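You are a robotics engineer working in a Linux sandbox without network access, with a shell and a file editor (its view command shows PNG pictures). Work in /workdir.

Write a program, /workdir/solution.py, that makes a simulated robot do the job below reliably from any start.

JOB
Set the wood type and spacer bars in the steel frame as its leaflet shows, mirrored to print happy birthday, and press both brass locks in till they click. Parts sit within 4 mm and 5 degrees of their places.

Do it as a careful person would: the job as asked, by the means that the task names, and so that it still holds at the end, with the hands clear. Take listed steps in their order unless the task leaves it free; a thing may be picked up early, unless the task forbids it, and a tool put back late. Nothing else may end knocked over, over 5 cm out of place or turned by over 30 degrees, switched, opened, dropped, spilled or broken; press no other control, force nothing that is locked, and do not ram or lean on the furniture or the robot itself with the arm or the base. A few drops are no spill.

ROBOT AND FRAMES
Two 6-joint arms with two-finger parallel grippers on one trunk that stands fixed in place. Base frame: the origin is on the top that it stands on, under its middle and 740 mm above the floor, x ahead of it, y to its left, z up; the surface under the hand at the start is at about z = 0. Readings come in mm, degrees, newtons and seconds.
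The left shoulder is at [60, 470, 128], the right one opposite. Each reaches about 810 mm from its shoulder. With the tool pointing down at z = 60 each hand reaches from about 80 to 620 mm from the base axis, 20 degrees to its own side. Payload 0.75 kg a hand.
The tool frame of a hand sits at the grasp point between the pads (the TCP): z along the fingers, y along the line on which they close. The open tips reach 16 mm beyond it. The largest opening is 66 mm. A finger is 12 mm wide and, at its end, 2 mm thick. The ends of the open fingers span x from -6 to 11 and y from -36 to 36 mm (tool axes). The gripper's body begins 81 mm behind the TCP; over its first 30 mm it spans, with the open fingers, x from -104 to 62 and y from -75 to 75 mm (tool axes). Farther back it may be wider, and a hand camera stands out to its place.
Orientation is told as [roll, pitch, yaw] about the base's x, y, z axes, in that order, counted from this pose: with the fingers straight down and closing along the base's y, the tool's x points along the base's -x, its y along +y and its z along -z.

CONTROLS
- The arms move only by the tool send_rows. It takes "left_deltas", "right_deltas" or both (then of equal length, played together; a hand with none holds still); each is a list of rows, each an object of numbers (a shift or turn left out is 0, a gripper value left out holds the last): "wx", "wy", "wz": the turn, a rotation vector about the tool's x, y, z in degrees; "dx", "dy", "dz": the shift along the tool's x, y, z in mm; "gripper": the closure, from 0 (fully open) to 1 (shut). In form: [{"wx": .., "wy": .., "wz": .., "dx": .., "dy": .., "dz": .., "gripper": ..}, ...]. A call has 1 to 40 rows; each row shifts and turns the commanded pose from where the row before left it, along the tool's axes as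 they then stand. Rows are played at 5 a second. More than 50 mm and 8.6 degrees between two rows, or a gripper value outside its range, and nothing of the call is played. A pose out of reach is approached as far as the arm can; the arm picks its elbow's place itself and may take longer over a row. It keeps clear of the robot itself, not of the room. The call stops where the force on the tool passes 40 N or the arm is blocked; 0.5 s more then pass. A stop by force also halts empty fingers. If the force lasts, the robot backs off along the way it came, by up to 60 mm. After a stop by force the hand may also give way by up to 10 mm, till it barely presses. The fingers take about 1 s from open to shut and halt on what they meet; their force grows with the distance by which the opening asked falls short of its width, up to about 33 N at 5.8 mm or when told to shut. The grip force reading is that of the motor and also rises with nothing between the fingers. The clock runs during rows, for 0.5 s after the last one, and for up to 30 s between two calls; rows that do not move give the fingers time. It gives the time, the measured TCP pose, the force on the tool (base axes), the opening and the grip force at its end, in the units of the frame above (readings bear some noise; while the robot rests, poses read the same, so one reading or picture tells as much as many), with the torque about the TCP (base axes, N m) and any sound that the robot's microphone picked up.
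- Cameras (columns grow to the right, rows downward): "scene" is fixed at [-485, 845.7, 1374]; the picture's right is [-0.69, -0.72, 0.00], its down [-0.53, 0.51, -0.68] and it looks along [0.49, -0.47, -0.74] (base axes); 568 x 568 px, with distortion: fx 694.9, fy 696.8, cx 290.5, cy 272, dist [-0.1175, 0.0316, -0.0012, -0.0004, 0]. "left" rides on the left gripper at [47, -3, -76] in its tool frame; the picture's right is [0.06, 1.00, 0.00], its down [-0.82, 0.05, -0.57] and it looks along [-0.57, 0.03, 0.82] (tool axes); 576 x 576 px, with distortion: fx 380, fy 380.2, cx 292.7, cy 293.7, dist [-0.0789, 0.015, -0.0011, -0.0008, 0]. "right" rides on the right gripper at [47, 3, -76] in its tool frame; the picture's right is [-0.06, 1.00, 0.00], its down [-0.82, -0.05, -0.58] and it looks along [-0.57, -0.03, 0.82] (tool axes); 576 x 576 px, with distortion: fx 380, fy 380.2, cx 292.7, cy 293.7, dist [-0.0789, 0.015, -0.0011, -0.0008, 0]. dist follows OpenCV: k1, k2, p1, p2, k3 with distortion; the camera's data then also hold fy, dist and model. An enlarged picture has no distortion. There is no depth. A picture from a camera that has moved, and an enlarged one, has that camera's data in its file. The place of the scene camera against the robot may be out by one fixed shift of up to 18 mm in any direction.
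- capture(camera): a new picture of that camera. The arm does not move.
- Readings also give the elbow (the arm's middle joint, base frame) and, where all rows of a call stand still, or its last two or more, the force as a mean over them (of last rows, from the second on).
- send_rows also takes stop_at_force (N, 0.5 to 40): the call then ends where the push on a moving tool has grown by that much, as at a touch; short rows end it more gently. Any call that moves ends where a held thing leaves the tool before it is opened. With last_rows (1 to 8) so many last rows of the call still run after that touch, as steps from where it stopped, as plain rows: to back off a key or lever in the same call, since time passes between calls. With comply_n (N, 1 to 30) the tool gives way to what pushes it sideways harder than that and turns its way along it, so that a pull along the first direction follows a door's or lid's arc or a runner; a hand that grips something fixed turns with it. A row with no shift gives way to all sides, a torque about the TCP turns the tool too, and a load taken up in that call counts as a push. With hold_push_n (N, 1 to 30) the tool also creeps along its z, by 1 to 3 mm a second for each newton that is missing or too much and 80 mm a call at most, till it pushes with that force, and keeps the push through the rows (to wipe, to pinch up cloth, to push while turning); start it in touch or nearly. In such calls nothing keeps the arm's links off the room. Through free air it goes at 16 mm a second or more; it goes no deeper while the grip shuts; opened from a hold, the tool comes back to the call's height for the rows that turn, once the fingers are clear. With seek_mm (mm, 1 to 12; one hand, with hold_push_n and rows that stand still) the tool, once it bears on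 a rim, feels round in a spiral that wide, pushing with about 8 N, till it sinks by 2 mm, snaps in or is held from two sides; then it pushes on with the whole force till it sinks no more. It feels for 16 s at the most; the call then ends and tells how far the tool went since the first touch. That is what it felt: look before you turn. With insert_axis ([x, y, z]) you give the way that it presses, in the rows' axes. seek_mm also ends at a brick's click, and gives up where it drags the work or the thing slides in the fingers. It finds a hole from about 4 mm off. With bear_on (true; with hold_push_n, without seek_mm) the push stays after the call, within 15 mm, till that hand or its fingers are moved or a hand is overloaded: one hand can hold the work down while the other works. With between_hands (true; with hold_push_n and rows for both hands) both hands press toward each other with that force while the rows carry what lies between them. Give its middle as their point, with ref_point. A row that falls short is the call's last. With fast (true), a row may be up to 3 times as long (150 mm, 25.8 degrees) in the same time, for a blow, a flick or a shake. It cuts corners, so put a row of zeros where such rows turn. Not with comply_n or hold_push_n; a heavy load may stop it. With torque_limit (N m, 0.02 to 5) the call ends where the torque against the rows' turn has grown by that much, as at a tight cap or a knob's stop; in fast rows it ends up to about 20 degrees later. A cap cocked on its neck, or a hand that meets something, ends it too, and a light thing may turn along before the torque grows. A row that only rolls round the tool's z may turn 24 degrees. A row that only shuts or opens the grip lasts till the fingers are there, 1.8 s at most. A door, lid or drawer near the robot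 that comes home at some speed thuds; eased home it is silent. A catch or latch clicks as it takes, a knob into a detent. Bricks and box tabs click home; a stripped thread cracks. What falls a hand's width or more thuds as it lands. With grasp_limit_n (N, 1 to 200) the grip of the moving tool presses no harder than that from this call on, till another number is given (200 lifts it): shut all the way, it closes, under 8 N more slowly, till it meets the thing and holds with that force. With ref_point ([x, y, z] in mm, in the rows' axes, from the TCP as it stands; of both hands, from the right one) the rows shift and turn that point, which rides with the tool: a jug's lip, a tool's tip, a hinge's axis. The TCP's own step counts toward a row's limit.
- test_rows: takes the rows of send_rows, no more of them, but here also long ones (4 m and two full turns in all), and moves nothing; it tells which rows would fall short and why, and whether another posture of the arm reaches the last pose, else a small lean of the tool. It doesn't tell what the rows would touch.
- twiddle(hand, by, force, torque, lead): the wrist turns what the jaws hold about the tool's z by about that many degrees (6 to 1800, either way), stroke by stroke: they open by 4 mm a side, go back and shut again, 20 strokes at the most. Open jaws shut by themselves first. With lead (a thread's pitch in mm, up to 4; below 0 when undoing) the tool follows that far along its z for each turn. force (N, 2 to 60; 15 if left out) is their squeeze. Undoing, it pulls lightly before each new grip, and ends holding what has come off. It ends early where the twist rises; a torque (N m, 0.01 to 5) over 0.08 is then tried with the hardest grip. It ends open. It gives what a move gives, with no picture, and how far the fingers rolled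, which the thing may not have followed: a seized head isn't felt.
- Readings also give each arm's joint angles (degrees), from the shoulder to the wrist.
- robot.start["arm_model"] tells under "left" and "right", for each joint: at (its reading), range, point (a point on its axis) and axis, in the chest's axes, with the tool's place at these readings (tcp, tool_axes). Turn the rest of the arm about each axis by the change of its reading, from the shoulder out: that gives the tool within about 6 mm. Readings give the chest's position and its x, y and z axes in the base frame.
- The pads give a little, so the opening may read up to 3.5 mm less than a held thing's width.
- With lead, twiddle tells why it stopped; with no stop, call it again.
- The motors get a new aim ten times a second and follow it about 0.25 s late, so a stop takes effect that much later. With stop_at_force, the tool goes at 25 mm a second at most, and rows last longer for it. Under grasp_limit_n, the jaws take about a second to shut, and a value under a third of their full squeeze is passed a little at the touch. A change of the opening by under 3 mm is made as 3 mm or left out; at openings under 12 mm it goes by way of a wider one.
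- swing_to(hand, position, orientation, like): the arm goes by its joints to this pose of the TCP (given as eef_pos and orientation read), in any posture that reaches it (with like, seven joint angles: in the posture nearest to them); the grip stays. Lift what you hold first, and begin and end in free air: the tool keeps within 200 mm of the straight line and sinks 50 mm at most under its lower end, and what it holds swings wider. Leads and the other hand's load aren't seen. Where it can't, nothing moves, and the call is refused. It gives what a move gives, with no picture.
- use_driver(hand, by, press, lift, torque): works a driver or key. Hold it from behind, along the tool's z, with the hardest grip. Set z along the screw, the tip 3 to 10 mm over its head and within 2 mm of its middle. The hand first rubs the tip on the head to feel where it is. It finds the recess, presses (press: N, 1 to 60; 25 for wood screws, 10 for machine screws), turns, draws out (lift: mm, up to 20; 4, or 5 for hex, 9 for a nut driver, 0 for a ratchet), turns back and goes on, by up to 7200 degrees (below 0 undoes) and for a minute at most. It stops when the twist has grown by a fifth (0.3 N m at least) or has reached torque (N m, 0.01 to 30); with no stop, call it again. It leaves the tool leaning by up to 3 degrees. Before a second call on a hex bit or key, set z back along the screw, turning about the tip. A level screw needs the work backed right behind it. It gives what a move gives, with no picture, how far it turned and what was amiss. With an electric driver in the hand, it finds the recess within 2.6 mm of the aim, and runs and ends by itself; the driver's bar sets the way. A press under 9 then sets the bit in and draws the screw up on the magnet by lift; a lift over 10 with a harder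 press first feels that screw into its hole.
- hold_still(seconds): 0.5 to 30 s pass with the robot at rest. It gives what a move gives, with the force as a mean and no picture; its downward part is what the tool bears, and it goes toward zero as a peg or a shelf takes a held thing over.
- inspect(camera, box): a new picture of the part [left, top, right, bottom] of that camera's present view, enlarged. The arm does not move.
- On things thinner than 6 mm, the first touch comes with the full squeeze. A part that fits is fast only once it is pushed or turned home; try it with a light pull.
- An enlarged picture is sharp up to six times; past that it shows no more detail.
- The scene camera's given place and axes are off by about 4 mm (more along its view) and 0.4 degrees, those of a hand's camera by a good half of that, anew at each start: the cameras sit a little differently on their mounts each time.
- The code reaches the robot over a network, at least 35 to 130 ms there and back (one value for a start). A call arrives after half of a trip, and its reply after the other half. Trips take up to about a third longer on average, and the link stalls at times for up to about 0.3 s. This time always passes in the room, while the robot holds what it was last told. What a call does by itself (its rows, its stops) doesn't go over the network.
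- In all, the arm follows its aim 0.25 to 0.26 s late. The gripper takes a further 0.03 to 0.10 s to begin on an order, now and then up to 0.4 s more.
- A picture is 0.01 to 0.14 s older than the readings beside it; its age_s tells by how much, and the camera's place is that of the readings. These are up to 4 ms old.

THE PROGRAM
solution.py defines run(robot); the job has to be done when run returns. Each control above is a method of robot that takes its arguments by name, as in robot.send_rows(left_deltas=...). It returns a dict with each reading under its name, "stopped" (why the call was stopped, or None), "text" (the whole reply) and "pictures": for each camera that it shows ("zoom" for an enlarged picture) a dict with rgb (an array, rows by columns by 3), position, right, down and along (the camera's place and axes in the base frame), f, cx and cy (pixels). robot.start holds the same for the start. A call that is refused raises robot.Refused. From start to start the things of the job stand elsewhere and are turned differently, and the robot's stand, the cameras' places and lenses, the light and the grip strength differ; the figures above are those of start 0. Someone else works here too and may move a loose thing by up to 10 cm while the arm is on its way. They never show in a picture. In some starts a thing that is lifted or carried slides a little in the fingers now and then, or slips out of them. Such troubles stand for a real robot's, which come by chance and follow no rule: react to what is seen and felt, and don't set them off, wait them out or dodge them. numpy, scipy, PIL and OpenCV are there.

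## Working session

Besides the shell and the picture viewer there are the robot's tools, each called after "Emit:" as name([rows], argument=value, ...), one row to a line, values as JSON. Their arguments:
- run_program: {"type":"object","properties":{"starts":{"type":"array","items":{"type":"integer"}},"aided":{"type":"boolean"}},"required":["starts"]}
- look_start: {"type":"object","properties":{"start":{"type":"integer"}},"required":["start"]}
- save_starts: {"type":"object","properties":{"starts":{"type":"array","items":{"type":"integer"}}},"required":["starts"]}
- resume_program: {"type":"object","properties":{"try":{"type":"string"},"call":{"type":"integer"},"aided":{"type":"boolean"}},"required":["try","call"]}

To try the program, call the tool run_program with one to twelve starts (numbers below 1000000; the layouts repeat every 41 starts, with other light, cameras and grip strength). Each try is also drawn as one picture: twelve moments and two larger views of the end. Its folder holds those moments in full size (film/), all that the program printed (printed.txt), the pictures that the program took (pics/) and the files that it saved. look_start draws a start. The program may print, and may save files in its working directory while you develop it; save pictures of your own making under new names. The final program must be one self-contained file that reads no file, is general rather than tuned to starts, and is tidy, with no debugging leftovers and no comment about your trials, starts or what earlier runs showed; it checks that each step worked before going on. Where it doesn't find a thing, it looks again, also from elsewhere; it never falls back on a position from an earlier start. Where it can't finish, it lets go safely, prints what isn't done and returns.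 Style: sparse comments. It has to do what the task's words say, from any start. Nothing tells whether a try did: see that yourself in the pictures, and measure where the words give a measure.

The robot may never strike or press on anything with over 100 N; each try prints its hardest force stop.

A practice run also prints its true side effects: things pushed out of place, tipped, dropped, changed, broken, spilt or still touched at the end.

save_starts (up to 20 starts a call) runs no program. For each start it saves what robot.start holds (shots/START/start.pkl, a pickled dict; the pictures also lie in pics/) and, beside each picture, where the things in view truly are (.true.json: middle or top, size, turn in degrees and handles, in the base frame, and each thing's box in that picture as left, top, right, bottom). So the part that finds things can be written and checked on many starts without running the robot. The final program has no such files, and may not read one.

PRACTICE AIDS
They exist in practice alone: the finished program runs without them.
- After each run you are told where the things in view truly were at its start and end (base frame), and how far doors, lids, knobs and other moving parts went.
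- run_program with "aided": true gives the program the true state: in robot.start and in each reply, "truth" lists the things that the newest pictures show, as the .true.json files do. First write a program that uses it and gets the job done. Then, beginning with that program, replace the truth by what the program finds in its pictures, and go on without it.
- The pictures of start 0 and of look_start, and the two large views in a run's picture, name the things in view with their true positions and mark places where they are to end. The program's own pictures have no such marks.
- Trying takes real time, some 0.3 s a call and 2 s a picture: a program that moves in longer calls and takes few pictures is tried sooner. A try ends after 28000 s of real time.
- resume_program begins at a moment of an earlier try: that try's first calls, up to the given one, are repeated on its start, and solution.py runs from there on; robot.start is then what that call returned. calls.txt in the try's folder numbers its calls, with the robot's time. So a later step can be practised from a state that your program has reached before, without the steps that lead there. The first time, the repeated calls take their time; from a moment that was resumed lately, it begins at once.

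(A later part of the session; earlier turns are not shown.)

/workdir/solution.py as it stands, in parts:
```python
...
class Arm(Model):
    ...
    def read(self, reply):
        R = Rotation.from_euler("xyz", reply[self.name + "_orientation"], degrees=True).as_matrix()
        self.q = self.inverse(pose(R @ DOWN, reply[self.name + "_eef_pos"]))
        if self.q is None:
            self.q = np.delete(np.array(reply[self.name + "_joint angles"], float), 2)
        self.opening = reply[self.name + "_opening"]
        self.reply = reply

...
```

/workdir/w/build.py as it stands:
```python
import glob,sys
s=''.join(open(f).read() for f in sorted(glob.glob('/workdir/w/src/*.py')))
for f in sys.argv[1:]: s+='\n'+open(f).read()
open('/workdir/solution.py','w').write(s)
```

```bash
cd /workdir/w; cat src/f_fetch.py
```

```text
PADS = 1.1  # by how much the opening reads less than a held part's width


def above(T, height):
    return shift(z=height) @ T


def pad_at(R, point):
    """The tool pose with axes R that has the middle of its pads' ends at a point."""
    return pose(R, point) @ shift(-3.8, 0, -11)


def leaning(side, tilt):
    """Tool axes that close along x and lean to the arm's own side, with the camera looking down."""
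    return Rz(90 * side) @ Ry(tilt) @ DOWN


def inset(part, R, height):
    """How far toward +y the pads have to lie so that no finger juts out over the block set before."""
    edges = np.array([(x, 0, 16 - d) for d in range(25) for x in (-1.5 - 0.17 * d, 8.6 + 0.24 * d)])
    P = apply(pad_at(R, (0, 0, height)), edges)
    return max(0, 2 - part.half[1] - P[P[:, 2] < part.half[2] + 0.5, 1].min())


def strain(arm, q, T):
    """How awkward a posture is: twisted, stretched out, or close to the arm's own foot."""
    near = 205 - norm((T[:3, 3] - 100 * T[:3, 2] - arm.shoulder)[:2])
    return abs(q[3]) / 25 + abs(q[5]) / 100 + max(0, 42 - q[2], q[2] - 142) / 2 + max(0, near) / 3 - arm.side * T[1, 3] / 40


def released(part, T):
    """How a part comes to lie on the slab when it is let go at T."""
    return level(T, SLAB + part.half[2]) if T[2, 2] > 0.75 else T


class Grasp:
    def __init__(self, arm, thing, T, G, opening):
        self.arm, self.thing, self.part, self.G, self.opening, self.rest = arm, thing, thing.part, G, opening, None
        self.T, self.tries = T @ G, 0
        self.widest = 2 * np.abs(self.T[:3, 1] @ thing.T[:3, :3]) @ self.part.half

    @property
    def width(self):
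        return 2 * self.part.half[np.abs(self.G[:3, 1]).argmax()]


class Fetcher(Bench):
    """Gets a part into a hand the way it has to be held, setting it down and turning it first where needed."""

    def __init__(self, robot):
        super().__init__(robot)
        self.tried, self.missed = [], []

    def opening_for(self, arm, T, width, obstacles, least, ease=0):
        if arm.reaches(T, ease) is None or arm.reaches(above(T, 60), ease) is None:
            return None
        for gap in (16, 11, 7):
            opening = min(width + gap, 66)
            if all(obstacles.room(above(T, z), opening) > least for z in (0, 14, 35)):
                return opening
        return None

    def direct_grasps(self, thing, place, obstacles, least, ease=0):
        """Grasps with which a part can be set in its place."""
        part, options = thing.part, []
        for arm, flip, tilt in itertools.product(self.arms, (0, 180)[:1 + part.twofold], (25, 18, 32, 10)):
            R, top = leaning(arm.side, tilt), part.half[2]
            if part.kind == "bar":
                pads = [(abs(y - 36) / 4, (0, arm.side * y, top - 3)) for y in (36, 48, 24)]
            elif part.kind == "lock":
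                pads = [(0, (0, 0, top - 3))]
            else:
                pads = [(3 * k + 0.8 * inset(part, R, z), (0, inset(part, R, z), z)) for k, z in enumerate((top - 4.5, top - 2.5))]
            for cost, pad in pads:
                T, G = thing.T @ pose(Rz(flip)), pad_at(R, pad)
                q = arm.reaches(T @ G, ease)
                if q is not None:
                    options.append((cost + abs(tilt - 24) / 4 + strain(arm, q, T @ G) - (arm is self.active), arm, T, G))
        for _, arm, T, G in sorted(options, key=lambda o: o[0]):
            if all(arm.reaches(place @ shift(y=-12 * arm.side, z=z) @ G, 8) is not None for z in (0, 60)):
                opening = self.opening_for(arm, T @ G, 2 * part.half[0], obstacles, least, ease)
                if opening:
                    yield Grasp(arm, thing, T, G, opening)

    def other_grasps(self, thing, obstacles, flips, least, ease=0):
        """Grasps for moving a part, each with the part's axis that is to point up afterwards."""
        part, k = thing.part, np.abs(thing.T[2, :3]).argmax()
        up, options = EYE[k] * np.sign(thing.T[2, k]), []
        height = np.abs(up) @ part.half
        slides = (0, -25, 25, -50, 50) if part.kind == "bar" else (0,)
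        skews = (0,) if flips else (0, 13, -13) if part.kind == "bar" else (0, 20, -20)
        for axis, s in itertools.product(range(3), (-1, 1)):
            if axis == k or part.half[axis] > 26:
                continue
            y = s * EYE[axis]
            x = np.cross(y, -up)
            turns = [(new, tilt) for new, tilts in ((x, (-50, -55, -45)), (-x, (40, 35, 45))) for tilt in tilts if new[2] > up[2]]
            for new, tilt in turns if flips else [(up, t) for t in (0, 15, -15, 30, -30, -45, -55)]:
                for arm, lift, slide, skew in itertools.product(self.arms, (0, 3, 6), slides, skews):
                    pad = up * (max(9.5 - height if flips else height - 6, 0) + lift) + x * slide
                    if pad @ up > height - (1 if flips else -1):
                        continue
                    T = thing.T @ pose(turn(skew * (x if part.kind == "bar" else up)))
                    G = pad_at(np.column_stack([x, y, -up]) @ Ry(tilt), pad)
                    q = arm.reaches(T @ G, ease)
                    if q is not None:
                        cost = 1.5 * lift + abs(slide) / 5 + abs(skew) / 2 + 2 * (axis > 0) + strain(arm, q, T @ G)
                        options.append((cost + (abs(tilt + 5) - 45 if flips else tilt) ** 2 / 150, arm, T, G, new))
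        for _, arm, T, G, new in sorted(options, key=lambda o: o[0]):
            across = np.abs((T @ G)[:3, 1] @ thing.T[:3, :3]) @ part.bulk[1]
            opening = self.opening_for(arm, T @ G, 2 * across, obstacles, least, ease)
            if opening:
                yield Grasp(arm, thing, T, G, opening), new

    def righting_grasps(self, thing, obstacles, least, ease=0):
        """Grasps for turning a lying part face up. A bar on its narrow side is only tipped till it falls over."""
        if thing.part.kind != "bar":
            return self.other_grasps(thing, obstacles, True, least, ease)
        return ((grasp, unit(0.78 * up + EYE[2])) for grasp, up in self.other_grasps(thing, obstacles, False, least, ease)
                if abs(grasp.G[1, 2]) < 0.1 and apply(grasp.G, (0, 0, 16)) @ up > 0)

    def resting_places(self, grasp, up, obstacles):
        """Free places and turns on the slab where a grasp can leave its part with the given axis up."""
        arm, part, R = grasp.arm, grasp.part, Rotation.align_vectors(EYE[2], up)[0].as_matrix()
        x0, x1, y0, y1 = self.slab
        spots = grid(np.arange(x0 + 35, x1 - 60, 25), np.arange(y0 + 35, y1 - 30, 25), (SLAB + 45,))
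        clutter = Obstacles([t.box for t in self.things if t is not grasp.thing] + moved(self.frame, FRAME.solids))
        free = clutter.gaps(spots - (0, 0, 32)).min(0)
        cost = norm(spots[:, :2] - (290, 170 * arm.side), axis=1) / 6 - np.minimum(free, 75)
        used = []
        for spot in spots[np.argsort(cost)]:
            if len(used) < 10 and all(norm(spot - u) > 55 for u in used):
                used.append(spot)
                poses = [pose(Rz(a) @ R, (*spot[:2], SLAB + part.drop(R))) for a in range(0, 360, 15)]
                joints = [(arm.reaches(T @ grasp.G, 3), T) for T in poses]
                for _, T in sorted([(abs(q[3]) + abs(q[5]) / 5, T) for q, T in joints if q is not None], key=lambda c: c[0]):
                    if clutter.clearance(apply(T, part.rim[0])) > 15 and self.opening_for(arm, T @ grasp.G, grasp.width, obstacles, 0.8):
                        yield T

    def plan(self, thing, place):
        """The next grasp on a thing's way to its place; one that can't set it there has a place to rest it."""
        obstacles = self.obstacles(thing)
        for least in (0.8, -1.5, -5):
            if thing.upright:
                for grasp in self.direct_grasps(thing, place, obstacles, least):
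                    if self.allowed(grasp):
                        return grasp
            righting = () if thing.upright else self.righting_grasps(thing, obstacles, least - 0.8)
            for grasps in (righting, self.other_grasps(thing, obstacles, False, least)):
                for grasp, up in itertools.islice(filter(lambda g: self.allowed(g[0]), grasps), 5):
                    for T in itertools.islice(self.resting_places(grasp, up, obstacles), 60):
                        turned = (released(thing.part, pose(Rz(a) @ T[:3, :3], T[:3, 3])) for a in (-6, 6))
                        if all(self.handy(Thing(thing.part, M), place, obstacles) for M in turned):
                            grasp.rest = T
                            return grasp
        return None

    def handy(self, thing, place, obstacles):
        """Whether a thing is easily taken on from where it lies."""
        if thing.upright:
            grasps = self.direct_grasps(thing, place, obstacles, 3, 7)
        else:
            grasps = (grasp for grasp, _ in self.righting_grasps(thing, obstacles, 0.8, 7))
        return any(not g.arm.cramped(g.arm.joints(g.T)) for g in grasps)

    def allowed(self, grasp):
        """Whether a grasp has not been tried in vain, and keeps clear enough of the robot's own body."""
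        arm, T = grasp.arm, grasp.T
        if sum(norm(untwist(inv(old) @ T)) < 14 for old in self.tried) > 1:
            return False
        if not arm.cramped(arm.joints(T)):
            return True
        self.use(arm)
        inward = shift(*5 * unit((arm.shoulder - T[:3, 3]) * (1, 1, 0))) @ T
        return self.route(arm, above(T, 60), 66, [above(T, 30), T, inward, above(inward, 30), above(inward, 60)]) is not None

    def choose(self, name):
        """The thing to go for next: the part itself, or else whatever may turn out to be it."""
        part = PARTS[name]

        def rank(t):
            if t.part is part and (t.upright or part.kind != "block"):
                return 3 - t.tries + min(t.strength, 1.2) * 1.5 + t.upright / 2 + t.strength / 100
            if t.part.kind == part.kind == "block" and not t.upright:
                return 2.5 - t.tries - abs(t.part.half[1] - part.half[1]) / 100 + (t.score > 85)
            return -9 if t.close else 1.5 - t.tries - t.sure - t.score / 1000

        best = max(self.things, key=rank, default=None)
        return best if best and rank(best) > 0.5 else None

    def inspect(self, thing, grasp):
        """Looks closely at a thing, at a bar so that both its ends show, and returns what lies there now."""
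        bar, attempt = thing.part.kind == "bar", thing.tries + sum(norm(p - thing.p) < 30 for p in self.missed)
        if not bar and thing.upright and grasp and grasp.T[2, 2] < -0.7 and grasp.T[2, 0] > -0.1 and not attempt:
            self.travel(grasp.arm, above(grasp.T, 60), 66)
            view = grasp.arm.view()
        else:
            arm, far = grasp.arm if grasp else self.nearest_arm(thing.p), 230 if bar else 160
            toward = EYE[2] + 0.35 * min(attempt, 2) * Rz(130 * attempt)[:, 0]
            if not (thing.upright or bar):
                face = thing.T[:3, 2]
                sides = [toward + 0.75 * s * face for s in (1, -1)]
                toward = sorted(sides, key=lambda d: next(self.outlooks(arm, thing.p, far, d), (99,))[0] - 4 * d @ face)[attempt % 2]
            view = self.look(arm, thing.p, far, toward)
        if view is None:
            thing.tries += 1
            return None
        found = self.notice(view, thing.p, 150 if bar else 100, thing)
        seen = next((t for t in found if t.overlaps(thing)), None)
        if seen:
            seen.tries, seen.close = thing.tries, True
            if seen.part.kind == "bar" and (seen.whole < 0.9 or seen.strength < 0.7):
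                seen.lead = 0
        elif thing in self.things:
            thing.tries += 1
            seen = thing if thing.likely and thing.tries > 1 else None
        else:
            self.missed.append(thing.p)
            self.search_near(thing.p)
        return seen

    def search_near(self, p):
        view = self.look(self.nearest_arm(p), np.array([p[0], p[1], 20.0]), 290)
        if view:
            self.notice(view, p, 200)

    def pick(self, grasp):
        arm, thing = grasp.arm, grasp.thing
        thing.tries, thing.close = thing.tries + 1, False
        self.tried.append(grasp.T)
        if arm is not self.active or norm(untwist(inv(arm.T) @ above(grasp.T, 60)) / (2, 2, 2, 1, 1, 1)) > 12:
            self.travel(arm, above(grasp.T, 60), grasp.opening)
        arm.settle([above(grasp.T, 45), grasp.opening, above(grasp.T, 17)])
        arm.glide([grasp.T, 0], 6, touching=True)
        if not grasp.width - 4 < arm.opening + PADS < grasp.widest + 4:
            arm.glide([grasp.opening, above(grasp.T, 60)], 12)
            return False
        self.things.remove(thing)
        arm.held = grasp
        arm.glide([above(grasp.T, 60)], 12)
        return True

    def check_grip(self, arm, view):
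        """Fits the held part, which may have slid between the pads. Returns its box."""
        part, A = arm.held.part, np.kron(np.eye(2), arm.held.G[:3, :3])
        cov = A @ doubt(3, 0.7, 3, 1.5, 4, 1.5) @ A.T
        pads = moved(view.tool, [span(-4, 12, s * (arm.opening / 2 + 1), s * (arm.opening / 2 + 9), -30, 16) for s in (-1, 1)])
        bare = view.unmasked()

        def worth(fit):
            between = distance(apply(inv(fit.T) @ view.tool, grid((-1.5, 8.6), (0,), (0, 8, 16))), part.bulk).min() < 1
            return fit.quality * between

        fit = track(bare, part, view.tool @ inv(arm.held.G), cov, pads)
        if part.kind == "bar":
            fit = max(fit, track(bare, part, fit.T @ shift(y=bare.bar_slide(fit.T)), cov, pads), key=worth)
        if worth(fit) < 0.62:
            slid = [view.tool @ shift(z=11) @ pose(Ry(a), (x, 0, z - 11)) @ inv(arm.held.G)
                    for x, z, a in grid(range(-8, 9, 4), range(-4, 13, 4), range(-24, 25, 8))]
            fits = [bare.fit(part, T, cov, (8, 5, 3, 2, 1.5, 1), pads) for T in slid]
            fit = max([fit] + [f for f in fits if worth(f) > worth(fit) + 0.1], key=lambda f: (worth(f) > 0, f.match.sum()))
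        if worth(fit) > 0.4:
            arm.held.G = inv(fit.T) @ view.tool
        return Thing(part, view.tool @ inv(arm.held.G)).box

    def let_go(self, arm, gap, way=EYE[2]):
        arm.held, clear = None, shift(*24 * way) @ arm.T
        arm.glide([min(arm.opening + gap, 66), clear, above(clear, 31), 66], 8)

    def set_down(self, arm, T):
        grasp = arm.held
        self.travel(arm, above(T @ grasp.G, 40))
        self.check_grip(arm, arm.view())
        arm.settle([above(T @ grasp.G, 12)], 3)
        arm.glide([above(T @ grasp.G, -3)], 4, touching=True)
        thing = Thing(grasp.part, released(grasp.part, T), grasp.thing.score)
        self.things.append(thing)
        tipped = abs(arm.T[2, 1]) > 0.5
        self.let_go(arm, *(7, -arm.T[:3, 2]) if tipped else (12,))
        return thing

    def put_aside(self, arm):
        """Leaves the held part on the slab, whichever way up is nearest."""
        grasp, obstacles = arm.held, self.obstacles()
        ups = np.vstack([EYE, -EYE])
        for up in sorted(ups, key=lambda up: up @ grasp.G[:3, 2] - 0.2 * up[2] + (np.abs(up) @ grasp.part.half > 20))[:3]:
            for T in self.resting_places(grasp, up, obstacles):
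                return self.set_down(arm, T)
        raise Failure(f"there is no place to leave the {grasp.part.name}")

    def fetch(self, name, place):
        """Returns the arm that holds the named part, ready to be set in its place, or None."""
        if self.active.held:
            return self.active
        searches, staged, self.tried = 0, None, self.tried[-6:]
        for _ in range(30):
            thing, staged = staged or self.choose(name), None
            if thing is None:
                searches += 1
                if searches > 2:
                    break
                for arm in self.arms:
                    for view in self.survey_views(arm, searches):
                        self.notice(view, view.eye, 250)
                continue
            wanted = thing.part.name == name or thing.part.kind == PARTS[name].kind and not thing.upright
            seen = self.inspect(thing, self.plan(thing, place) if wanted else None)
            if seen is None or not (seen.part.name == name or seen.part.kind == PARTS[name].kind and not seen.upright):
                continue
            grasp = self.plan(seen, place) if seen.lead > 6 or seen.tries > 1 else None
            if grasp is None:
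                seen.tries += 1
            elif self.pick(grasp):
                if name == "bar" and (grasp.arm.opening + PADS < 16) != (grasp.width < 16):
                    # The grip tells that the bar lay on another side than it seemed to.
                    grasp.G = pose(Ry(90)) @ grasp.G
                    staged = self.put_aside(grasp.arm)
                elif grasp.rest is not None:
                    staged = self.set_down(grasp.arm, grasp.rest)
                else:
                    return grasp.arm
        return None
```

```bash
cd /workdir/w; cat src/g_job.py; cat dev.py
```

```text
SETBACK = 10.0
NUDGES = np.array([pose(Rz(a), (x, y, 0)) for x, y, a in grid(np.arange(-9, 9.1, 1.5), np.arange(-7.5, 7.6, 1.5), range(-20, 21, 5))])


def slots():
    """The leaflet's parts in order, with their poses in the frame; each row starts from the -y wall."""
    out, x = [], FAR
    for names in (["bar"], ROWS[0][::-1], ["bar"], ROWS[1][::-1], ["bar"]):
        y = -81.0 - (len(names) > 1)
        for part in (PARTS[name] for name in names):
            out.append(Thing(part, shift(x - part.half[0], y + part.half[1], FLOOR + part.half[2])))
            y += 2 * part.half[1]
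        x -= 2 * part.half[0]
    lock = PARTS["lock"]
    return out + [Thing(lock, shift((NEAR + TEETH) / 2, s * np.mean(NOTCH), FLOOR + lock.half[2])) for s in (-1, 1)]


SLOTS = slots()
LAST_BAR = SLOTS[-3]


def error(thing):
    return untwist(inv(thing.slot.T) @ thing.T)


class Checker(Fetcher):
    """Looks into the frame, and takes out what lies there amiss."""

    def __init__(self, robot):
        super().__init__(robot)
        self.astray, self.unfelt = False, None
        self.missing, self.strays, self.clicked = [], [], []

    def sight(self, arm):
        """A picture over the frame. Returns it with the frame's pose as this hand sees it, and updates the grip."""
        view = arm.view()
        others = self.set_parts() + ([self.check_grip(arm, view)] if arm.held else [])
        A = adjoint(inv(self.frame) @ view.T)
        fit = track(view, FRAME, self.frame, A @ arm.camera_doubt(arm.q) @ A.T + doubt(2, 2, 0.1, 0.01, 0.01, 0.7), others)
        if fit.quality < 0.45:
            self.astray = True
            raise Mishap("the frame is not where it was")
        self.frame = level(fit.T, SLAB)
        return view, fit.T

    def find_frame(self):
        arm = self.active
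        for far, toward in ((300, EYE[2]), (330, np.array([-0.3, 0.3 * arm.side, 1]))):
            view = self.look(arm, self.frame[:3, 3], far, toward)
            fit = view and search_frame(view, self.frame[:2, 3])
            if fit and fit.quality > 0.45:
                self.frame, self.astray = level(fit.T, SLAB), False
                return

    def overlook(self, arm, x, y, z, R=None):
        """A picture from a hand pose over the frame, or from as near to it as the arm gets."""
        R = leaning(arm.side, 25) if R is None else R
        poses = [self.frame @ pose(R, (x + d, y + arm.side * d, z)) for d in range(0, 100, 10)]
        self.travel(arm, next((T for T in poses if arm.reaches(T, 4) is not None), poses[-1]), 66)
        return self.sight(arm)

    def measure(self, view, F, thing):
        """Fits a set part anew. Tells whether it stands flat in the frame, or None if too little of it shows."""
        part, T = thing.part, F @ level(thing.T, thing.slot.p[2])
        if view.sees(apply(T, part.rim[0])).mean() < (0.5 if part.kind == "bar" else 0.8):
            return None
        others = [Thing(t.part, F @ t.T).box for t in self.placed if t is not thing] + moved(F, FRAME.solids)
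        if part.kind == "block":
            match, seen = view.letter_match(part, T @ NUDGES)
            match *= np.minimum(seen + 0.3, 1)
            if match.max() < 0.62:
                return False
            fit = view.fit(part, T @ NUDGES[match.argmax()], doubt(1, 1, 0.2, 0.3, 0.3, 3), (2, 1.5, 1, 1), others)
        else:
            fit = track(view, part, T, doubt(2, 2, 0.2, 0.3, 0.3, 3), others)
        thing.quality = fit.quality
        if fit.quality > 0.46:
            thing.T = inv(F) @ fit.T
        if part.kind == "bar":
            thing.slide = max(thing.slide, view.bar_slide(F @ shift(y=-thing.p[1]) @ thing.T, others), key=abs)
        return bool(fit.quality > 0.46 and abs(thing.slide) < 4.5)

    def review(self, things):
        """Measures set parts from high above, and from nearer where need be. Returns those that are amiss."""
        arm, amiss = self.active, []
        for thing in things:
            thing.slide = 0.0

        def unproven(things, *spot):
            view, F = self.overlook(arm, *spot)
            return [t for t in things if not self.measure(view, F, t)]

        doubtful = unproven(things, -5, 0, 140) if things else []
        while doubtful:
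            thing = doubtful[0]
            for R in (leaning(arm.side, 25), Rx(-20 * arm.side) @ DOWN):
                with contextlib.suppress(Mishap):
                    doubtful = unproven(doubtful, *thing.p[:2], 95, R) if thing in doubtful else doubtful
            if thing in doubtful:
                amiss.append(doubtful.pop(0))
        return amiss

    def row(self, slot=None):
        """The set parts in a slot's row; by default, in the row begun last."""
        return [t for t in self.placed if t.slot.p[0] == (slot or self.placed[-1].slot).p[0]]

    def verify(self, things):
        for thing in self.review([t for t in things if t not in self.clicked]):
            if thing.part.kind == "bar":
                self.unfelt = thing
            else:
                self.unset(thing)
            raise Mishap(f"the {thing.part.name} does not stand as it should")

    def unset(self, thing):
        """Gives up a set part, and the blocks set after it in its row."""
        later = self.placed[self.placed.index(thing) + 1:] if thing.part.kind == "block" else []
        self.placed = [t for t in self.placed if t is not thing and t not in later]
        self.missing.append(thing.part)
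        loose = [Thing(t.part, self.frame @ t.T, 150) for t in later]
        self.things += loose
        self.strays += loose

    def stray_in(self, view, F, part, near=None):
        """A part that lies anyhow in or on the frame, sought where its colour shows and no known thing accounts for that."""
        finder = Finder(view, F[:2, 3], 200, None)
        heights = np.full((finder.size,) * 2, SLAB, np.float32)
        for B, half in sorted(moved(self.frame, FRAME.solids) + self.set_parts(), key=lambda b: b[0][2, 3] + b[1][2]):
            top = corners((B, half - (1.5, 1.5, 0)))
            cv2.fillConvexPoly(heights, cv2.convexHull(np.round(top[:, :2] - finder.origin).astype(np.int32)), top[:, 2].max())

        def drop(T):
            ray = (T[:, :3, 3] - view.eye) / (T[:, 2:3, 3] - view.eye[2])
            middles = view.eye + ray[:, None] * (np.arange(SLAB + 6, SLAB + 60, 2)[:, None] - view.eye[2])
            P = middles[:, :, None] + (part.rim[0][::2] @ T[:, :3, :3].transpose(0, 2, 1))[:, None]
            free = (P[..., 2] > sample(heights, P[..., :2] - finder.origin, cv2.INTER_NEAREST) - 1.5).all(2)
            T = T.copy()
            T[:, :3, 3] = middles[np.arange(len(T)), free.argmax(1)]
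            return T

        sound = [finder.outline(Thing(t.part, F @ t.T).box) for t in self.placed
                 if t.part.kind == part.kind and self.measure(view, F, t) is not False]
        if near is None:
            patch = (finder.maps[part.colour] > 0.1) * finder.outline(moved(F, [span(-112, 112, -128, 128, 0, RIM)])[0])
            for known in sound + [finder.outline(t.box) for t in self.things]:
                patch[cv2.dilate(known, np.ones((5, 5))) > 0] = 0
            patch, seeds = cv2.GaussianBlur(patch.astype(np.float32), (0, 0), 7), []
            while patch.max() > 0.15 and len(seeds) < 4:
                seeds.append(np.array(np.unravel_index(patch.argmax(), patch.shape)[::-1]))
                cv2.circle(patch, seeds[-1].tolist(), 20, 0, -1)
        else:
            seeds = [np.round(finder.flat(near))]
        found = [t for t in (finder.fallen(part, uv, drop) for uv in seeds) if t.strength > (0.4 if near is None else 0.25)]
        found = [t for t in found if all(known[finder.outline(t.box) > 0].mean() < 0.6 for known in sound)]
        return max(found, key=lambda t: t.score, default=None)

    def find_stray(self, part):
        arm = self.active
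        stray = self.stray_in(*self.overlook(arm, -5, 0, 150), part)
        if stray is None and self.look(arm, self.frame[:3, 3], 260, np.array([-0.35, 0.2 * arm.side, 1])):
            stray = self.stray_in(*self.sight(arm), part)
        if stray:
            self.things.append(stray)
            self.strays.append(stray)
        return stray

    def lifting(self, thing):
        obstacles = self.obstacles(thing)
        grasps = (grasp for least in (0.8, -1.5, -4) for grasp, _ in self.other_grasps(thing, obstacles, False, least))
        return next(filter(self.allowed, grasps), None)

    def next_slot(self):
        return next((s for s in SLOTS if all(t.slot is not s for t in self.placed)), None)

    def readmit(self, stray):
        """A bar that cannot be gripped but lies about in its place is left there, to be coaxed in."""
        slot, (x, y, _) = self.next_slot(), apply(inv(self.frame), stray.p)
        askew = abs(stray.T[:3, 1] @ self.frame[:3, 0]) > 0.12
        if not stray.part is slot.part is PARTS["bar"] or askew or norm((x, y) - slot.p[:2]) > 30:
            raise Failure(f"the {stray.part.name} lies amiss in the frame and cannot be gripped")
        self.strays.remove(stray)
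        self.things = [t for t in self.things if t is not stray]
        self.unfelt = Thing(slot.part, shift(x, 0, slot.p[2]), slot=slot)
        self.placed.append(self.unfelt)

    def clear_out(self):
        """Takes one step toward a frame that holds nothing but well set parts."""
        if self.missing:
            self.find_stray(self.missing[-1])
            self.missing.pop()
        else:
            stray = next((t for t in self.strays[::-1] if self.lifting(t)), None)
            if stray is None:
                return self.readmit(self.strays[-1])
            grasp = self.lifting(stray)
            self.travel(grasp.arm, above(grasp.T, 60), 66)
            seen = self.stray_in(*self.sight(grasp.arm), stray.part, stray.p)
            self.strays.remove(stray)
            self.missing.append(stray.part)
            if seen and seen.overlaps(stray):
                stray.T = seen.T
                grasp = self.lifting(stray)
            try:
                taken = seen and grasp and self.pick(grasp)
            finally:
                self.things = [t for t in self.things if t is not stray]
            if not taken:
                raise Mishap(f"the stray {stray.part.name} was not caught")
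            self.missing.pop()
            grasp.tries = 3
            self.put_aside(grasp.arm)
        if not self.missing and not self.strays:
            self.verify(self.row())


class Job(Checker):
    def lower(self, arm, P, ways, free_height=26):
        """Takes the held part along poses given as (x, y, z, roll, yaw) from P, feeling its way. Returns where it got to."""

        def hand(F, x, y, z, roll=0, yaw=0):
            return F @ P @ pose(Rz(yaw) @ Rx(roll), (x, y, z)) @ arm.held.G

        x, y, z, *turns = ways[0]
        self.travel(arm, hand(self.frame, x, y, max(z, free_height) + 14, *turns))
        _, F = self.sight(arm)
        arm.settle([hand(F, x, y, max(z, free_height), *turns)])
        for way in ways:
            arm.glide([hand(F, *way)], 6 if way is ways[0] else 3, touching=True)
            reached = (inv(F @ P) @ arm.T @ inv(arm.held.G))[:3, 3]
            if reached[2] > max(way[2], 0) + 10:
                raise Mishap(f"the {arm.held.part.name} does not go down")
        return reached

    def leave(self, arm, slot, P):
        """Lets go of a part in the frame, and looks whether it and its row stand as they should."""
        thing = Thing(slot.part, level(P, slot.p[2]), slot=slot)
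        self.placed.append(thing)
        self.unfelt = thing if slot.part.kind == "bar" else None
        self.let_go(arm, 7)
        if not self.unfelt:
            view, F = self.sight(arm)
            self.verify([t for t in self.row(slot) if self.measure(view, F, t) is False or t is thing and not t.quality])

    def set_block(self, arm, slot):
        row, P = self.row(slot), shift(-SETBACK) @ slot.T
        gap = float(np.clip(error(row[-1])[1], 0, 10)) if row else 0
        if slot.p[1] + slot.part.half[1] > 78:
            ways = [(0, 5 + gap, 14), (0, -3, 14), (0, -1.5, -2.5)]
        else:
            ways = [(0, 6 + gap, 2.5), (0, -3, 2), (0, -2, -2.5)]
        reached = self.lower(arm, P, ways)
        if reached[2] > 5.5:
            raise Mishap(f"the {slot.part.name} does not go down")
        self.leave(arm, slot, P @ shift(*reached))

    def set_bar(self, arm, slot):
        """The far end goes in first and against the wall. The last bar leaves no room for a finger, so its near end drops."""
        s = arm.side
        if slot is LAST_BAR:
            P, ways = slot.T, [(-6, 4, 30, 8, 1.5), (-6, 4, 19, 8, 1.5), (1, 4, 18, 8, 1.5), (1, 4, 12, 8, 1), (1.5, -7, 12, 8, 0)]
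        else:
            x = min([FAR] + [t.p[0] - t.part.half[0] for t in self.placed]) - SETBACK - slot.part.half[0]
            P, ways = shift(x, 0, slot.p[2]), [(0, 4, 10, 5, 0), (0, -4, 9.5, 5, 0), (0, -2, -2, 0, 0)]
        reached = self.lower(arm, P, [np.multiply(way, (1, s, 1, s, s)) for way in ways], 38 if slot is LAST_BAR else 32)
        if reached[2] > max(ways[-1][2], 0) + 5.5 or s * reached[1] < -4.5:
            raise Mishap("the bar does not go in")
        self.leave(arm, slot, P @ shift(reached[0]))

    def set_lock(self, arm, slot):
        s = arm.side
        ways = [(-3, 4, 10.5, 9), (4, 4, 9, 9), (3, 4, 3.5, 9), (3, -5, 2.5, 9), (1, -4, 0.5, 3), (-3.5, -1.5, 0.5, 0), (-2, -1.5, -2.5, 0)]
        self.lower(arm, slot.T, [np.multiply(way, (1, s, 1, s)) for way in ways], 28)
        self.leave(arm, slot, slot.T)

    def poking(self, arm, point):
        """How an arm's shut fingers have to lean to push at a point of the frame with their tips, if it can."""
        for cost, (lean, roll) in enumerate(((18, 20), (18, 32), (12, 38), (6, 38), (0, 38))):
            T = pose(Rx(-roll * arm.side) @ Ry(-lean) @ DOWN, point) @ shift(1.5, 0, -16)
            if all(arm.reaches(self.frame @ shift(*d) @ T, 4) is not None for d in ((0, 0, -10), (0, 0, 30), (26, 0, 0))):
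                return max(cost, 2), T
        return 99, None

    def stroke(self, strokes, prefer=None):
        """Draws the shut fingertips from each start along its way, lifting them in between. Returns their heights at the ends."""
        todo, heights = list(strokes), []
        while todo:
            costs = {arm: [self.poking(arm, start)[0] for start, _ in todo] for arm in self.arms}
            arm = min(self.arms, key=lambda a: (costs[a][0], sum(costs[a]), a is not (prefer or self.active)))
            if costs[arm][0] == 99:
                raise Failure("the set parts are out of reach")
            batch = [todo.pop(0) for _ in itertools.takewhile(lambda cost: cost <= costs[arm][0], costs[arm])]
            _, F = self.overlook(arm, *batch[0][0][:2], 100, Rx(-20 * arm.side) @ DOWN)
            path = [0]
            for start, way in batch:
                tip, lift = self.poking(arm, start)[1], max(38 - start[2], 5)
                arm.settle(path + [F @ above(tip, lift)], 3)
                arm.glide([F @ tip, F @ shift(*way) @ tip], 4, touching=True)
                here = inv(F) @ arm.T
                heights.append(apply(here, fingers(0))[:, 2].min())
                back = shift(*-4 * unit(np.array(way, float))) @ here
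                path = [F @ back, F @ above(back, tip[2, 3] + lift - back[2, 3])]
            arm.glide(path + [above(path[-1], 15), 66], 8)
        return heights

    def seat(self, bar):
        """Feels whether both ends of a bar are down, and coaxes them in if not."""
        top = FLOOR + 2 * bar.part.half[2]
        while bar.tries < 4:
            bar.tries += 1
            amiss = self.review([bar])
            x, s, jut = bar.p[0], np.sign(bar.slide), abs(bar.slide)
            if jut < 10:
                sides = self.active.side, -self.active.side
                heights = np.array(self.stroke([((x + 4, 60 * s, top + 24), (0, 0, -28)) for s in sides])) - top
                if heights.max() > 16 or heights.min() < -3.5 and amiss:
                    break
                if heights.max() < 4.5 and (np.ptp(heights) < 3.5 or not amiss):
                    self.unfelt, bar.tries = None, 0
                    return
                s = sides[heights.argmax()]
                if bar.slot is LAST_BAR:
                    self.stroke([((x - 22, y * s, RIM + 3.5), (19, 0, 0)) for y in (72, -72)])
            self.stroke([((x + 4, (93 + jut) * s, top + 4), (0, -(16 + jut) * s, 0))], self.arms[int(s < 0)])
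        self.unfelt = None
        self.unset(bar)
        raise Mishap("a bar does not lie as it should")

    def close_up(self):
        """Pushes the row or bar set last, and all ahead of it, against the far wall."""
        front = self.row()
        for beyond in (6, 8, 11):
            behind = [t for t in front[::-1] if error(t)[0] < -1.7]
            if not behind:
                return
            self.stroke([((t.p[0] - t.part.half[0] - 6, t.p[1], FLOOR + (6 if t.part.kind == "bar" else 15)),
                          (6 - error(t)[0] + beyond, 0, 0)) for t in behind])
            for thing in self.placed:
                thing.T = shift(-error(thing)[0]) @ thing.T if thing in behind or thing not in front else thing.T
            self.verify(front)
        if min(error(t)[0] for t in front) < -3:
            raise Mishap("the set parts do not close up")

    def press(self, lock):
        """Presses on a lock with the shut fingers, harder and harder till it clicks."""
        lock.tries += 1
        if lock.tries > 2:
            return self.unset(lock)
        top = (lock.p[0] - 1.2, lock.p[1], FLOOR + 2 * lock.part.half[2])
        arms = sorted(self.arms, key=lambda a: -a.side * apply(self.frame, lock.p)[1])
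        for arm, lean in itertools.product(arms, (0, 8, 16)):
            tip = pose(Ry(lean) @ Rz(90 * arm.side) @ Ry(8) @ DOWN, top) @ shift(-3.5, 0, -16)
            if all(arm.reaches(self.frame @ above(tip, z), 5) is not None for z in (-35, 70)):
                break
        self.travel(arm, self.frame @ above(tip, 70), 66)
        _, F = self.sight(arm)
        arm.settle([0, F @ above(tip, 16)])
        before = arm.clicks
        for depth in (12, 20, 26):
            arm.glide([F @ above(tip, -depth)], 4, touching=True)
            height = (inv(F) @ arm.T - tip)[2, 3]
            if arm.clicks > before or abs(height) > 5.5:
                break
        if arm.clicks > before:
            self.clicked.append(lock)
        arm.glide([F @ above(tip, 10), F @ above(tip, 30), 66, F @ above(tip, 70)], 8)
        if lock not in self.clicked:
            if height > 5.5 or self.review([lock]) or error(lock)[0] > 1.8:
                self.unset(lock)
            raise Mishap("a lock does not click")

    def advance(self):
        slot = self.next_slot()
        if self.slab is None:
            self.explore()
        elif self.missing or self.strays:
            self.clear_out()
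        elif self.unfelt:
            self.seat(self.unfelt)
        elif slot is None:
            self.press(next(t for t in self.placed[-2:] if t not in self.clicked))
        else:
            if self.placed and not self.active.held and (slot is LAST_BAR or slot.part.kind == "block" and not self.row(slot)):
                self.close_up()
            arm = self.fetch(slot.part.name, self.frame @ slot.T)
            if arm:
                dict(block=self.set_block, bar=self.set_bar, lock=self.set_lock)[slot.part.kind](arm, slot)
                return
            self.things = [t for t in self.things if t.part is not slot.part]
            if not self.find_stray(slot.part):
                raise Failure(f"no {slot.part.name} could be found and taken")

    def rise(self):
        arm = self.active
        clear = above(arm.T, 85 - arm.T[2, 3])
        if arm.T[2, 3] < 80 and arm.reaches(clear) is not None:
            arm.glide([clear], 8)

    def recover(self):
        arm = self.active
        self.rise()
        if self.astray:
            self.find_frame()
        if arm.held:
            arm.held.tries += 1
            if arm.held.rest is not None or arm.held.tries > 1:
                self.put_aside(arm)
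                self.verify([] if self.missing or self.strays else self.row())
        if arm.lost:
            lost, arm.lost, known = arm.lost, None, list(self.things)
            self.missing.append(lost.part)
            self.search_near(lost.p)
            new = [t for t in self.things if t.part.kind == lost.part.kind and t.strength > 0.6 and not any(t.overlaps(k) for k in known)]
            if new and distance(lost.p, moved(self.frame, [span(-82, 82, -98, 98, 0, 300)])[0]) > 25:
                self.missing.pop()

    def work(self):
        troubled, mishaps = False, 0
        while len(self.clicked) < 2:
            try:
                if troubled:
                    self.recover()
                troubled = False
                self.advance()
            except Mishap as mishap:
                troubled, mishaps = True, mishaps + 1
                print("Trying again:", mishap)
                if mishaps > 20:
                    raise Failure(mishap)

    def withdraw(self):
        """Leaves the hands empty and clear."""
        for _ in range(3):
            with contextlib.suppress(Mishap, Failure):
                self.rise()
                if self.active.held:
                    self.put_aside(self.active)
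                    self.rise()
                return

    def shortcomings(self):
        """What is not done, after a last look at the frame."""
        out = [f"the {s.part.name} is not set" for s in SLOTS if all(t.slot is not s for t in self.placed)]
        out += ["a lock has not clicked"] * (2 - len(self.clicked))
        try:
            amiss = self.review(self.placed)
        except Mishap as mishap:
            return out + [f"the last check failed: {mishap}"]
        amiss += [t for t in self.placed if t not in amiss and (norm(error(t)[:2]) > 4 or abs(error(t)[5]) > 5)]
        return out + [f"the {t.part.name} looks out of place" for t in amiss]


def run(robot):
    job = Job(robot)
    try:
        job.work()
    except Exception as reason:
        print("Stopped:", reason)
    job.withdraw()
    left = job.shortcomings()
    print("Not done: " + "; ".join(left) if left else "The type is set and both locks have clicked.")
import pickle,copyreg,time,os,sys,traceback
np.set_printoptions(precision=1,suppress=True,linewidth=200)
def _part(n): return PARTS[n]
class Spy:
    def __init__(s,r): s.r=r;s.n=0;s.Refused=r.Refused;s.start=r.start;s.t=r.start.get('t',0)
    def __getattr__(s,k):
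        f=getattr(s.r,k)
        def g(**kw):
            s.n+=1;out=f(**kw);s.t=out.get('t',s.t)
            if out.get('stopped'): print('  STOP',s.n,out['stopped'])
            for key in out:
                if 'sound' in key or 'hear' in key: print('  SOUND',s.n,key,out[key])
            return out
        return g
def freeze(job):
    def th(t): return None if t is None else {**t.__dict__,'part':t.part.name,'slot':None if t.slot is None else SLOTS.index(t.slot)}
    d={k:v for k,v in job.__dict__.items() if k in('frame','slab','tried','astray')}
    return dict(d=d,things=[th(t) for t in job.things],placed=[th(t) for t in job.placed],active=job.active and job.active.name,
      missing=[p.name for p in job.missing],strays=[job.things.index(t) for t in job.strays if t in job.things],clicked=[job.placed.index(t) for t in job.clicked],unfelt=job.unfelt is not None,
      arms=[{**{k:v for k,v in a.__dict__.items() if k not in('robot','reply')},'held':a.held and dict(part=a.held.part.name,G=a.held.G,width=a.held.width,rest=a.held.rest),'lost':th(getattr(a,'lost',None))} for a in job.arms])
def thaw(job,S):
    def th(d):
        if d is None: return None
        t=Thing(PARTS[d['part']],d['T']);t.__dict__.update({k:v for k,v in d.items() if k!='part'});t.slot=None if t.slot is None else SLOTS[t.slot];return t
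    job.__dict__.update(S['d']);job.things=[th(d) for d in S['things']];job.placed=[th(d) for d in S['placed']]
    for t,s in zip(job.placed,SLOTS): t.slot=t.slot or s
    job.missing=[PARTS[n] for n in S.get('missing',[])];job.strays=[job.things[i] for i in S.get('strays',[])];job.clicked=[job.placed[i] for i in S.get('clicked',[])]
    job.unfelt=job.placed[-1] if S.get('unfelt') else None
    for a,d in zip(job.arms,S['arms']): 
        a.__dict__.update(d);a.lost=th(d.get('lost'));h=d['held']
        if h: a.held=Grasp(a,Thing(PARTS[h['part']],np.eye(4)),np.eye(4),h.get('G',h.get('T')),66);a.held.rest=h.get('rest');a.held.thing.score=150
    job.active=next((a for a in job.arms if a.name==S['active']),None)
VIEWS={};MOVES=[]
def desc(t): return f'{t.part.name}{"" if t.upright else "_"}@{t.p.round().astype(int).tolist()} {t.score:.0f}/{t.lead:.0f}'
def instrument(job,spy):
    def wrap(cls,name,post):
        f=getattr(cls,name)
        def g(self,*a,**k):
            out=f(self,*a,**k);post(self,out,*a,**k);return out
        setattr(cls,name,g)
    def pv(arm,v): VIEWS[spy.n]=dict(T=v.T,tool=v.tool,op=arm.opening,arm=arm.name,state=freeze(job));v.n=spy.n
    wrap(Arm,'view',pv)
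    f0=Arm.follow
    def fo(arm,qs,*a,**k):
        g0,a0=arm.goal,arm.q;out=f0(arm,qs,*a,**k);MOVES.append((spy.n,arm.name,g0,a0,np.array(qs),arm.q,k.get('touching',False),arm.held is not None));return out
    Arm.follow=fo
    wrap(Job,'inspect',lambda j,o,t,g:print(f'  [{spy.n}] inspect',desc(t),'->',o and desc(o)+' whole %.2f'%o.whole))
    wrap(Job,'pick',lambda j,o,g:print(f'  [{spy.n}] pick',g.arm.name,o,'open %.1f/%.1f'%(g.arm.opening,g.width),'tilt %.0f'%np.degrees(np.arcsin(g.T[2,0])),'q',g.arm.q.round(),'' if g.rest is None else f'rest {g.rest[:3,3]}'))
    def ps(j,o,a):
        j.F=o[1];print(f'  [{spy.n}] sight F',untwist(o[1]),a.held and f'G {untwist(inv(pose(leaning(a.side,25)))@pose(a.held.G[:3,:3]))[3:]} pad {apply(a.held.G,(3.8,0,11))}')
    wrap(Job,'sight',ps)
    wrap(Job,'measure',lambda j,o,v,F,t:(o is not None and (not o or t is j.placed[-1] or np.abs(error(t)[[0,1,5]]).max()>1.7 and t.slot.p[0]>j.placed[-1].slot.p[0] or VERBOSE)) and print('      meas',t.part.name,o,error(t)[[0,1,5]],'q%.2f'%t.quality,'slide %.1f'%t.slide if t.part.kind=='bar' else ''))
    wrap(Job,'stroke',lambda j,o,s,*a:print(f'  [{spy.n}] stroke',len(s),j.active.name,np.array(o)))
    wrap(Job,'stray_in',lambda j,o,v,F,p,*a:print(f'  [{spy.n}] stray_in',p.name,o and (desc(o),o.T[2,:3].round(2),round(o.quality,2))))
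    def pg(arm,o,path,*a,touching=False,**k):
        F=getattr(job,'F',None)
        if touching and F is not None and not np.isscalar(path[-1]) and norm(path[-1][:2,3]-F[:2,3])<105:
            slot=job.next_slot()
            M=(lambda T:untwist(inv(F@slot.T)@T@inv(arm.held.G))) if arm.held and slot else (lambda T:apply(inv(F)@T,(0,0,16)))
            print('     ',M(path[-1]).round(1),'->',M(arm.T).round(1),'' if arm.held else arm.reply[arm.name+'_wrist_force'])
    wrap(Arm,'glide',pg)
VERBOSE=False
class Until(Exception): pass
def run(robot):
    if QUIET: OUT=sys.stdout;LOG=sys.stdout=open('log.txt','w')
    spy=Spy(robot);job=Job(spy);instrument(job,spy)
    try:
        if RESUME:
            S=pickle.load(open(RESUME,'rb'));thaw(job,S);spy.n=S['n']
            if 'INJECT' in globals(): INJECT(job,spy)
        else:
            job.explore();print('frame',untwist(job.frame));print('slab',np.array(job.slab),[desc(t) for t in job.things],'cpu %.0f'%time.process_time())
        if 'SETUP' in globals(): SETUP(job)
        adv=job.advance;seen=set()
        def advance():
            i=len(job.placed)+len(job.clicked)
            if i not in seen: pickle.dump({**freeze(job),'n':spy.n},open(f'state{i}.pkl','wb'))
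            seen.add(i)
            print('== step',i,'call',spy.n,'t',spy.t,'cpu %.0f'%time.process_time())
            if i>=UNTIL: raise Until()
            adv()
        job.advance=advance
        try: job.work();job.withdraw();print('DONE t',spy.t,job.shortcomings())
        except Until: pass
        except Exception: traceback.print_exc(file=sys.stdout,limit=-4);job.withdraw();print('FAILED t',spy.t,job.shortcomings())
        if EXTRA: EXTRA(job,spy)
    except Exception: traceback.print_exc(file=sys.stdout,limit=-4)
    finally:
        pickle.dump(dict(views=VIEWS,moves=MOVES),open('dev.pkl','wb'));sys.stdout.flush()
        if QUIET: LOG.close();sys.stdout=OUT;L=open('log.txt').read().splitlines();print('\n'.join(([l for l in L if l.startswith('Trying') or 'STOP' in l or 'SOUND' in l and 'snap' not in l][:8]+[l for l in L if l.startswith('==')][-1:]+L[-1:])))
```

```bash
cd /workdir/w; cat cfg.py; python3 build.py dev.py cfg.py; rm -rf src_036; cp -r src src_036; python3 -c "import ast;ast.parse(open('/workdir/solution.py').read())"; wc /workdir/solution.py; df -h /workdir | tail -1
```

```text
RESUME=None;UNTIL=99;EXTRA=None;QUIET=True
  2115  13299 103448 /workdir/solution.py
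/dev/vda        252G  6.7G   75G   9% /
```

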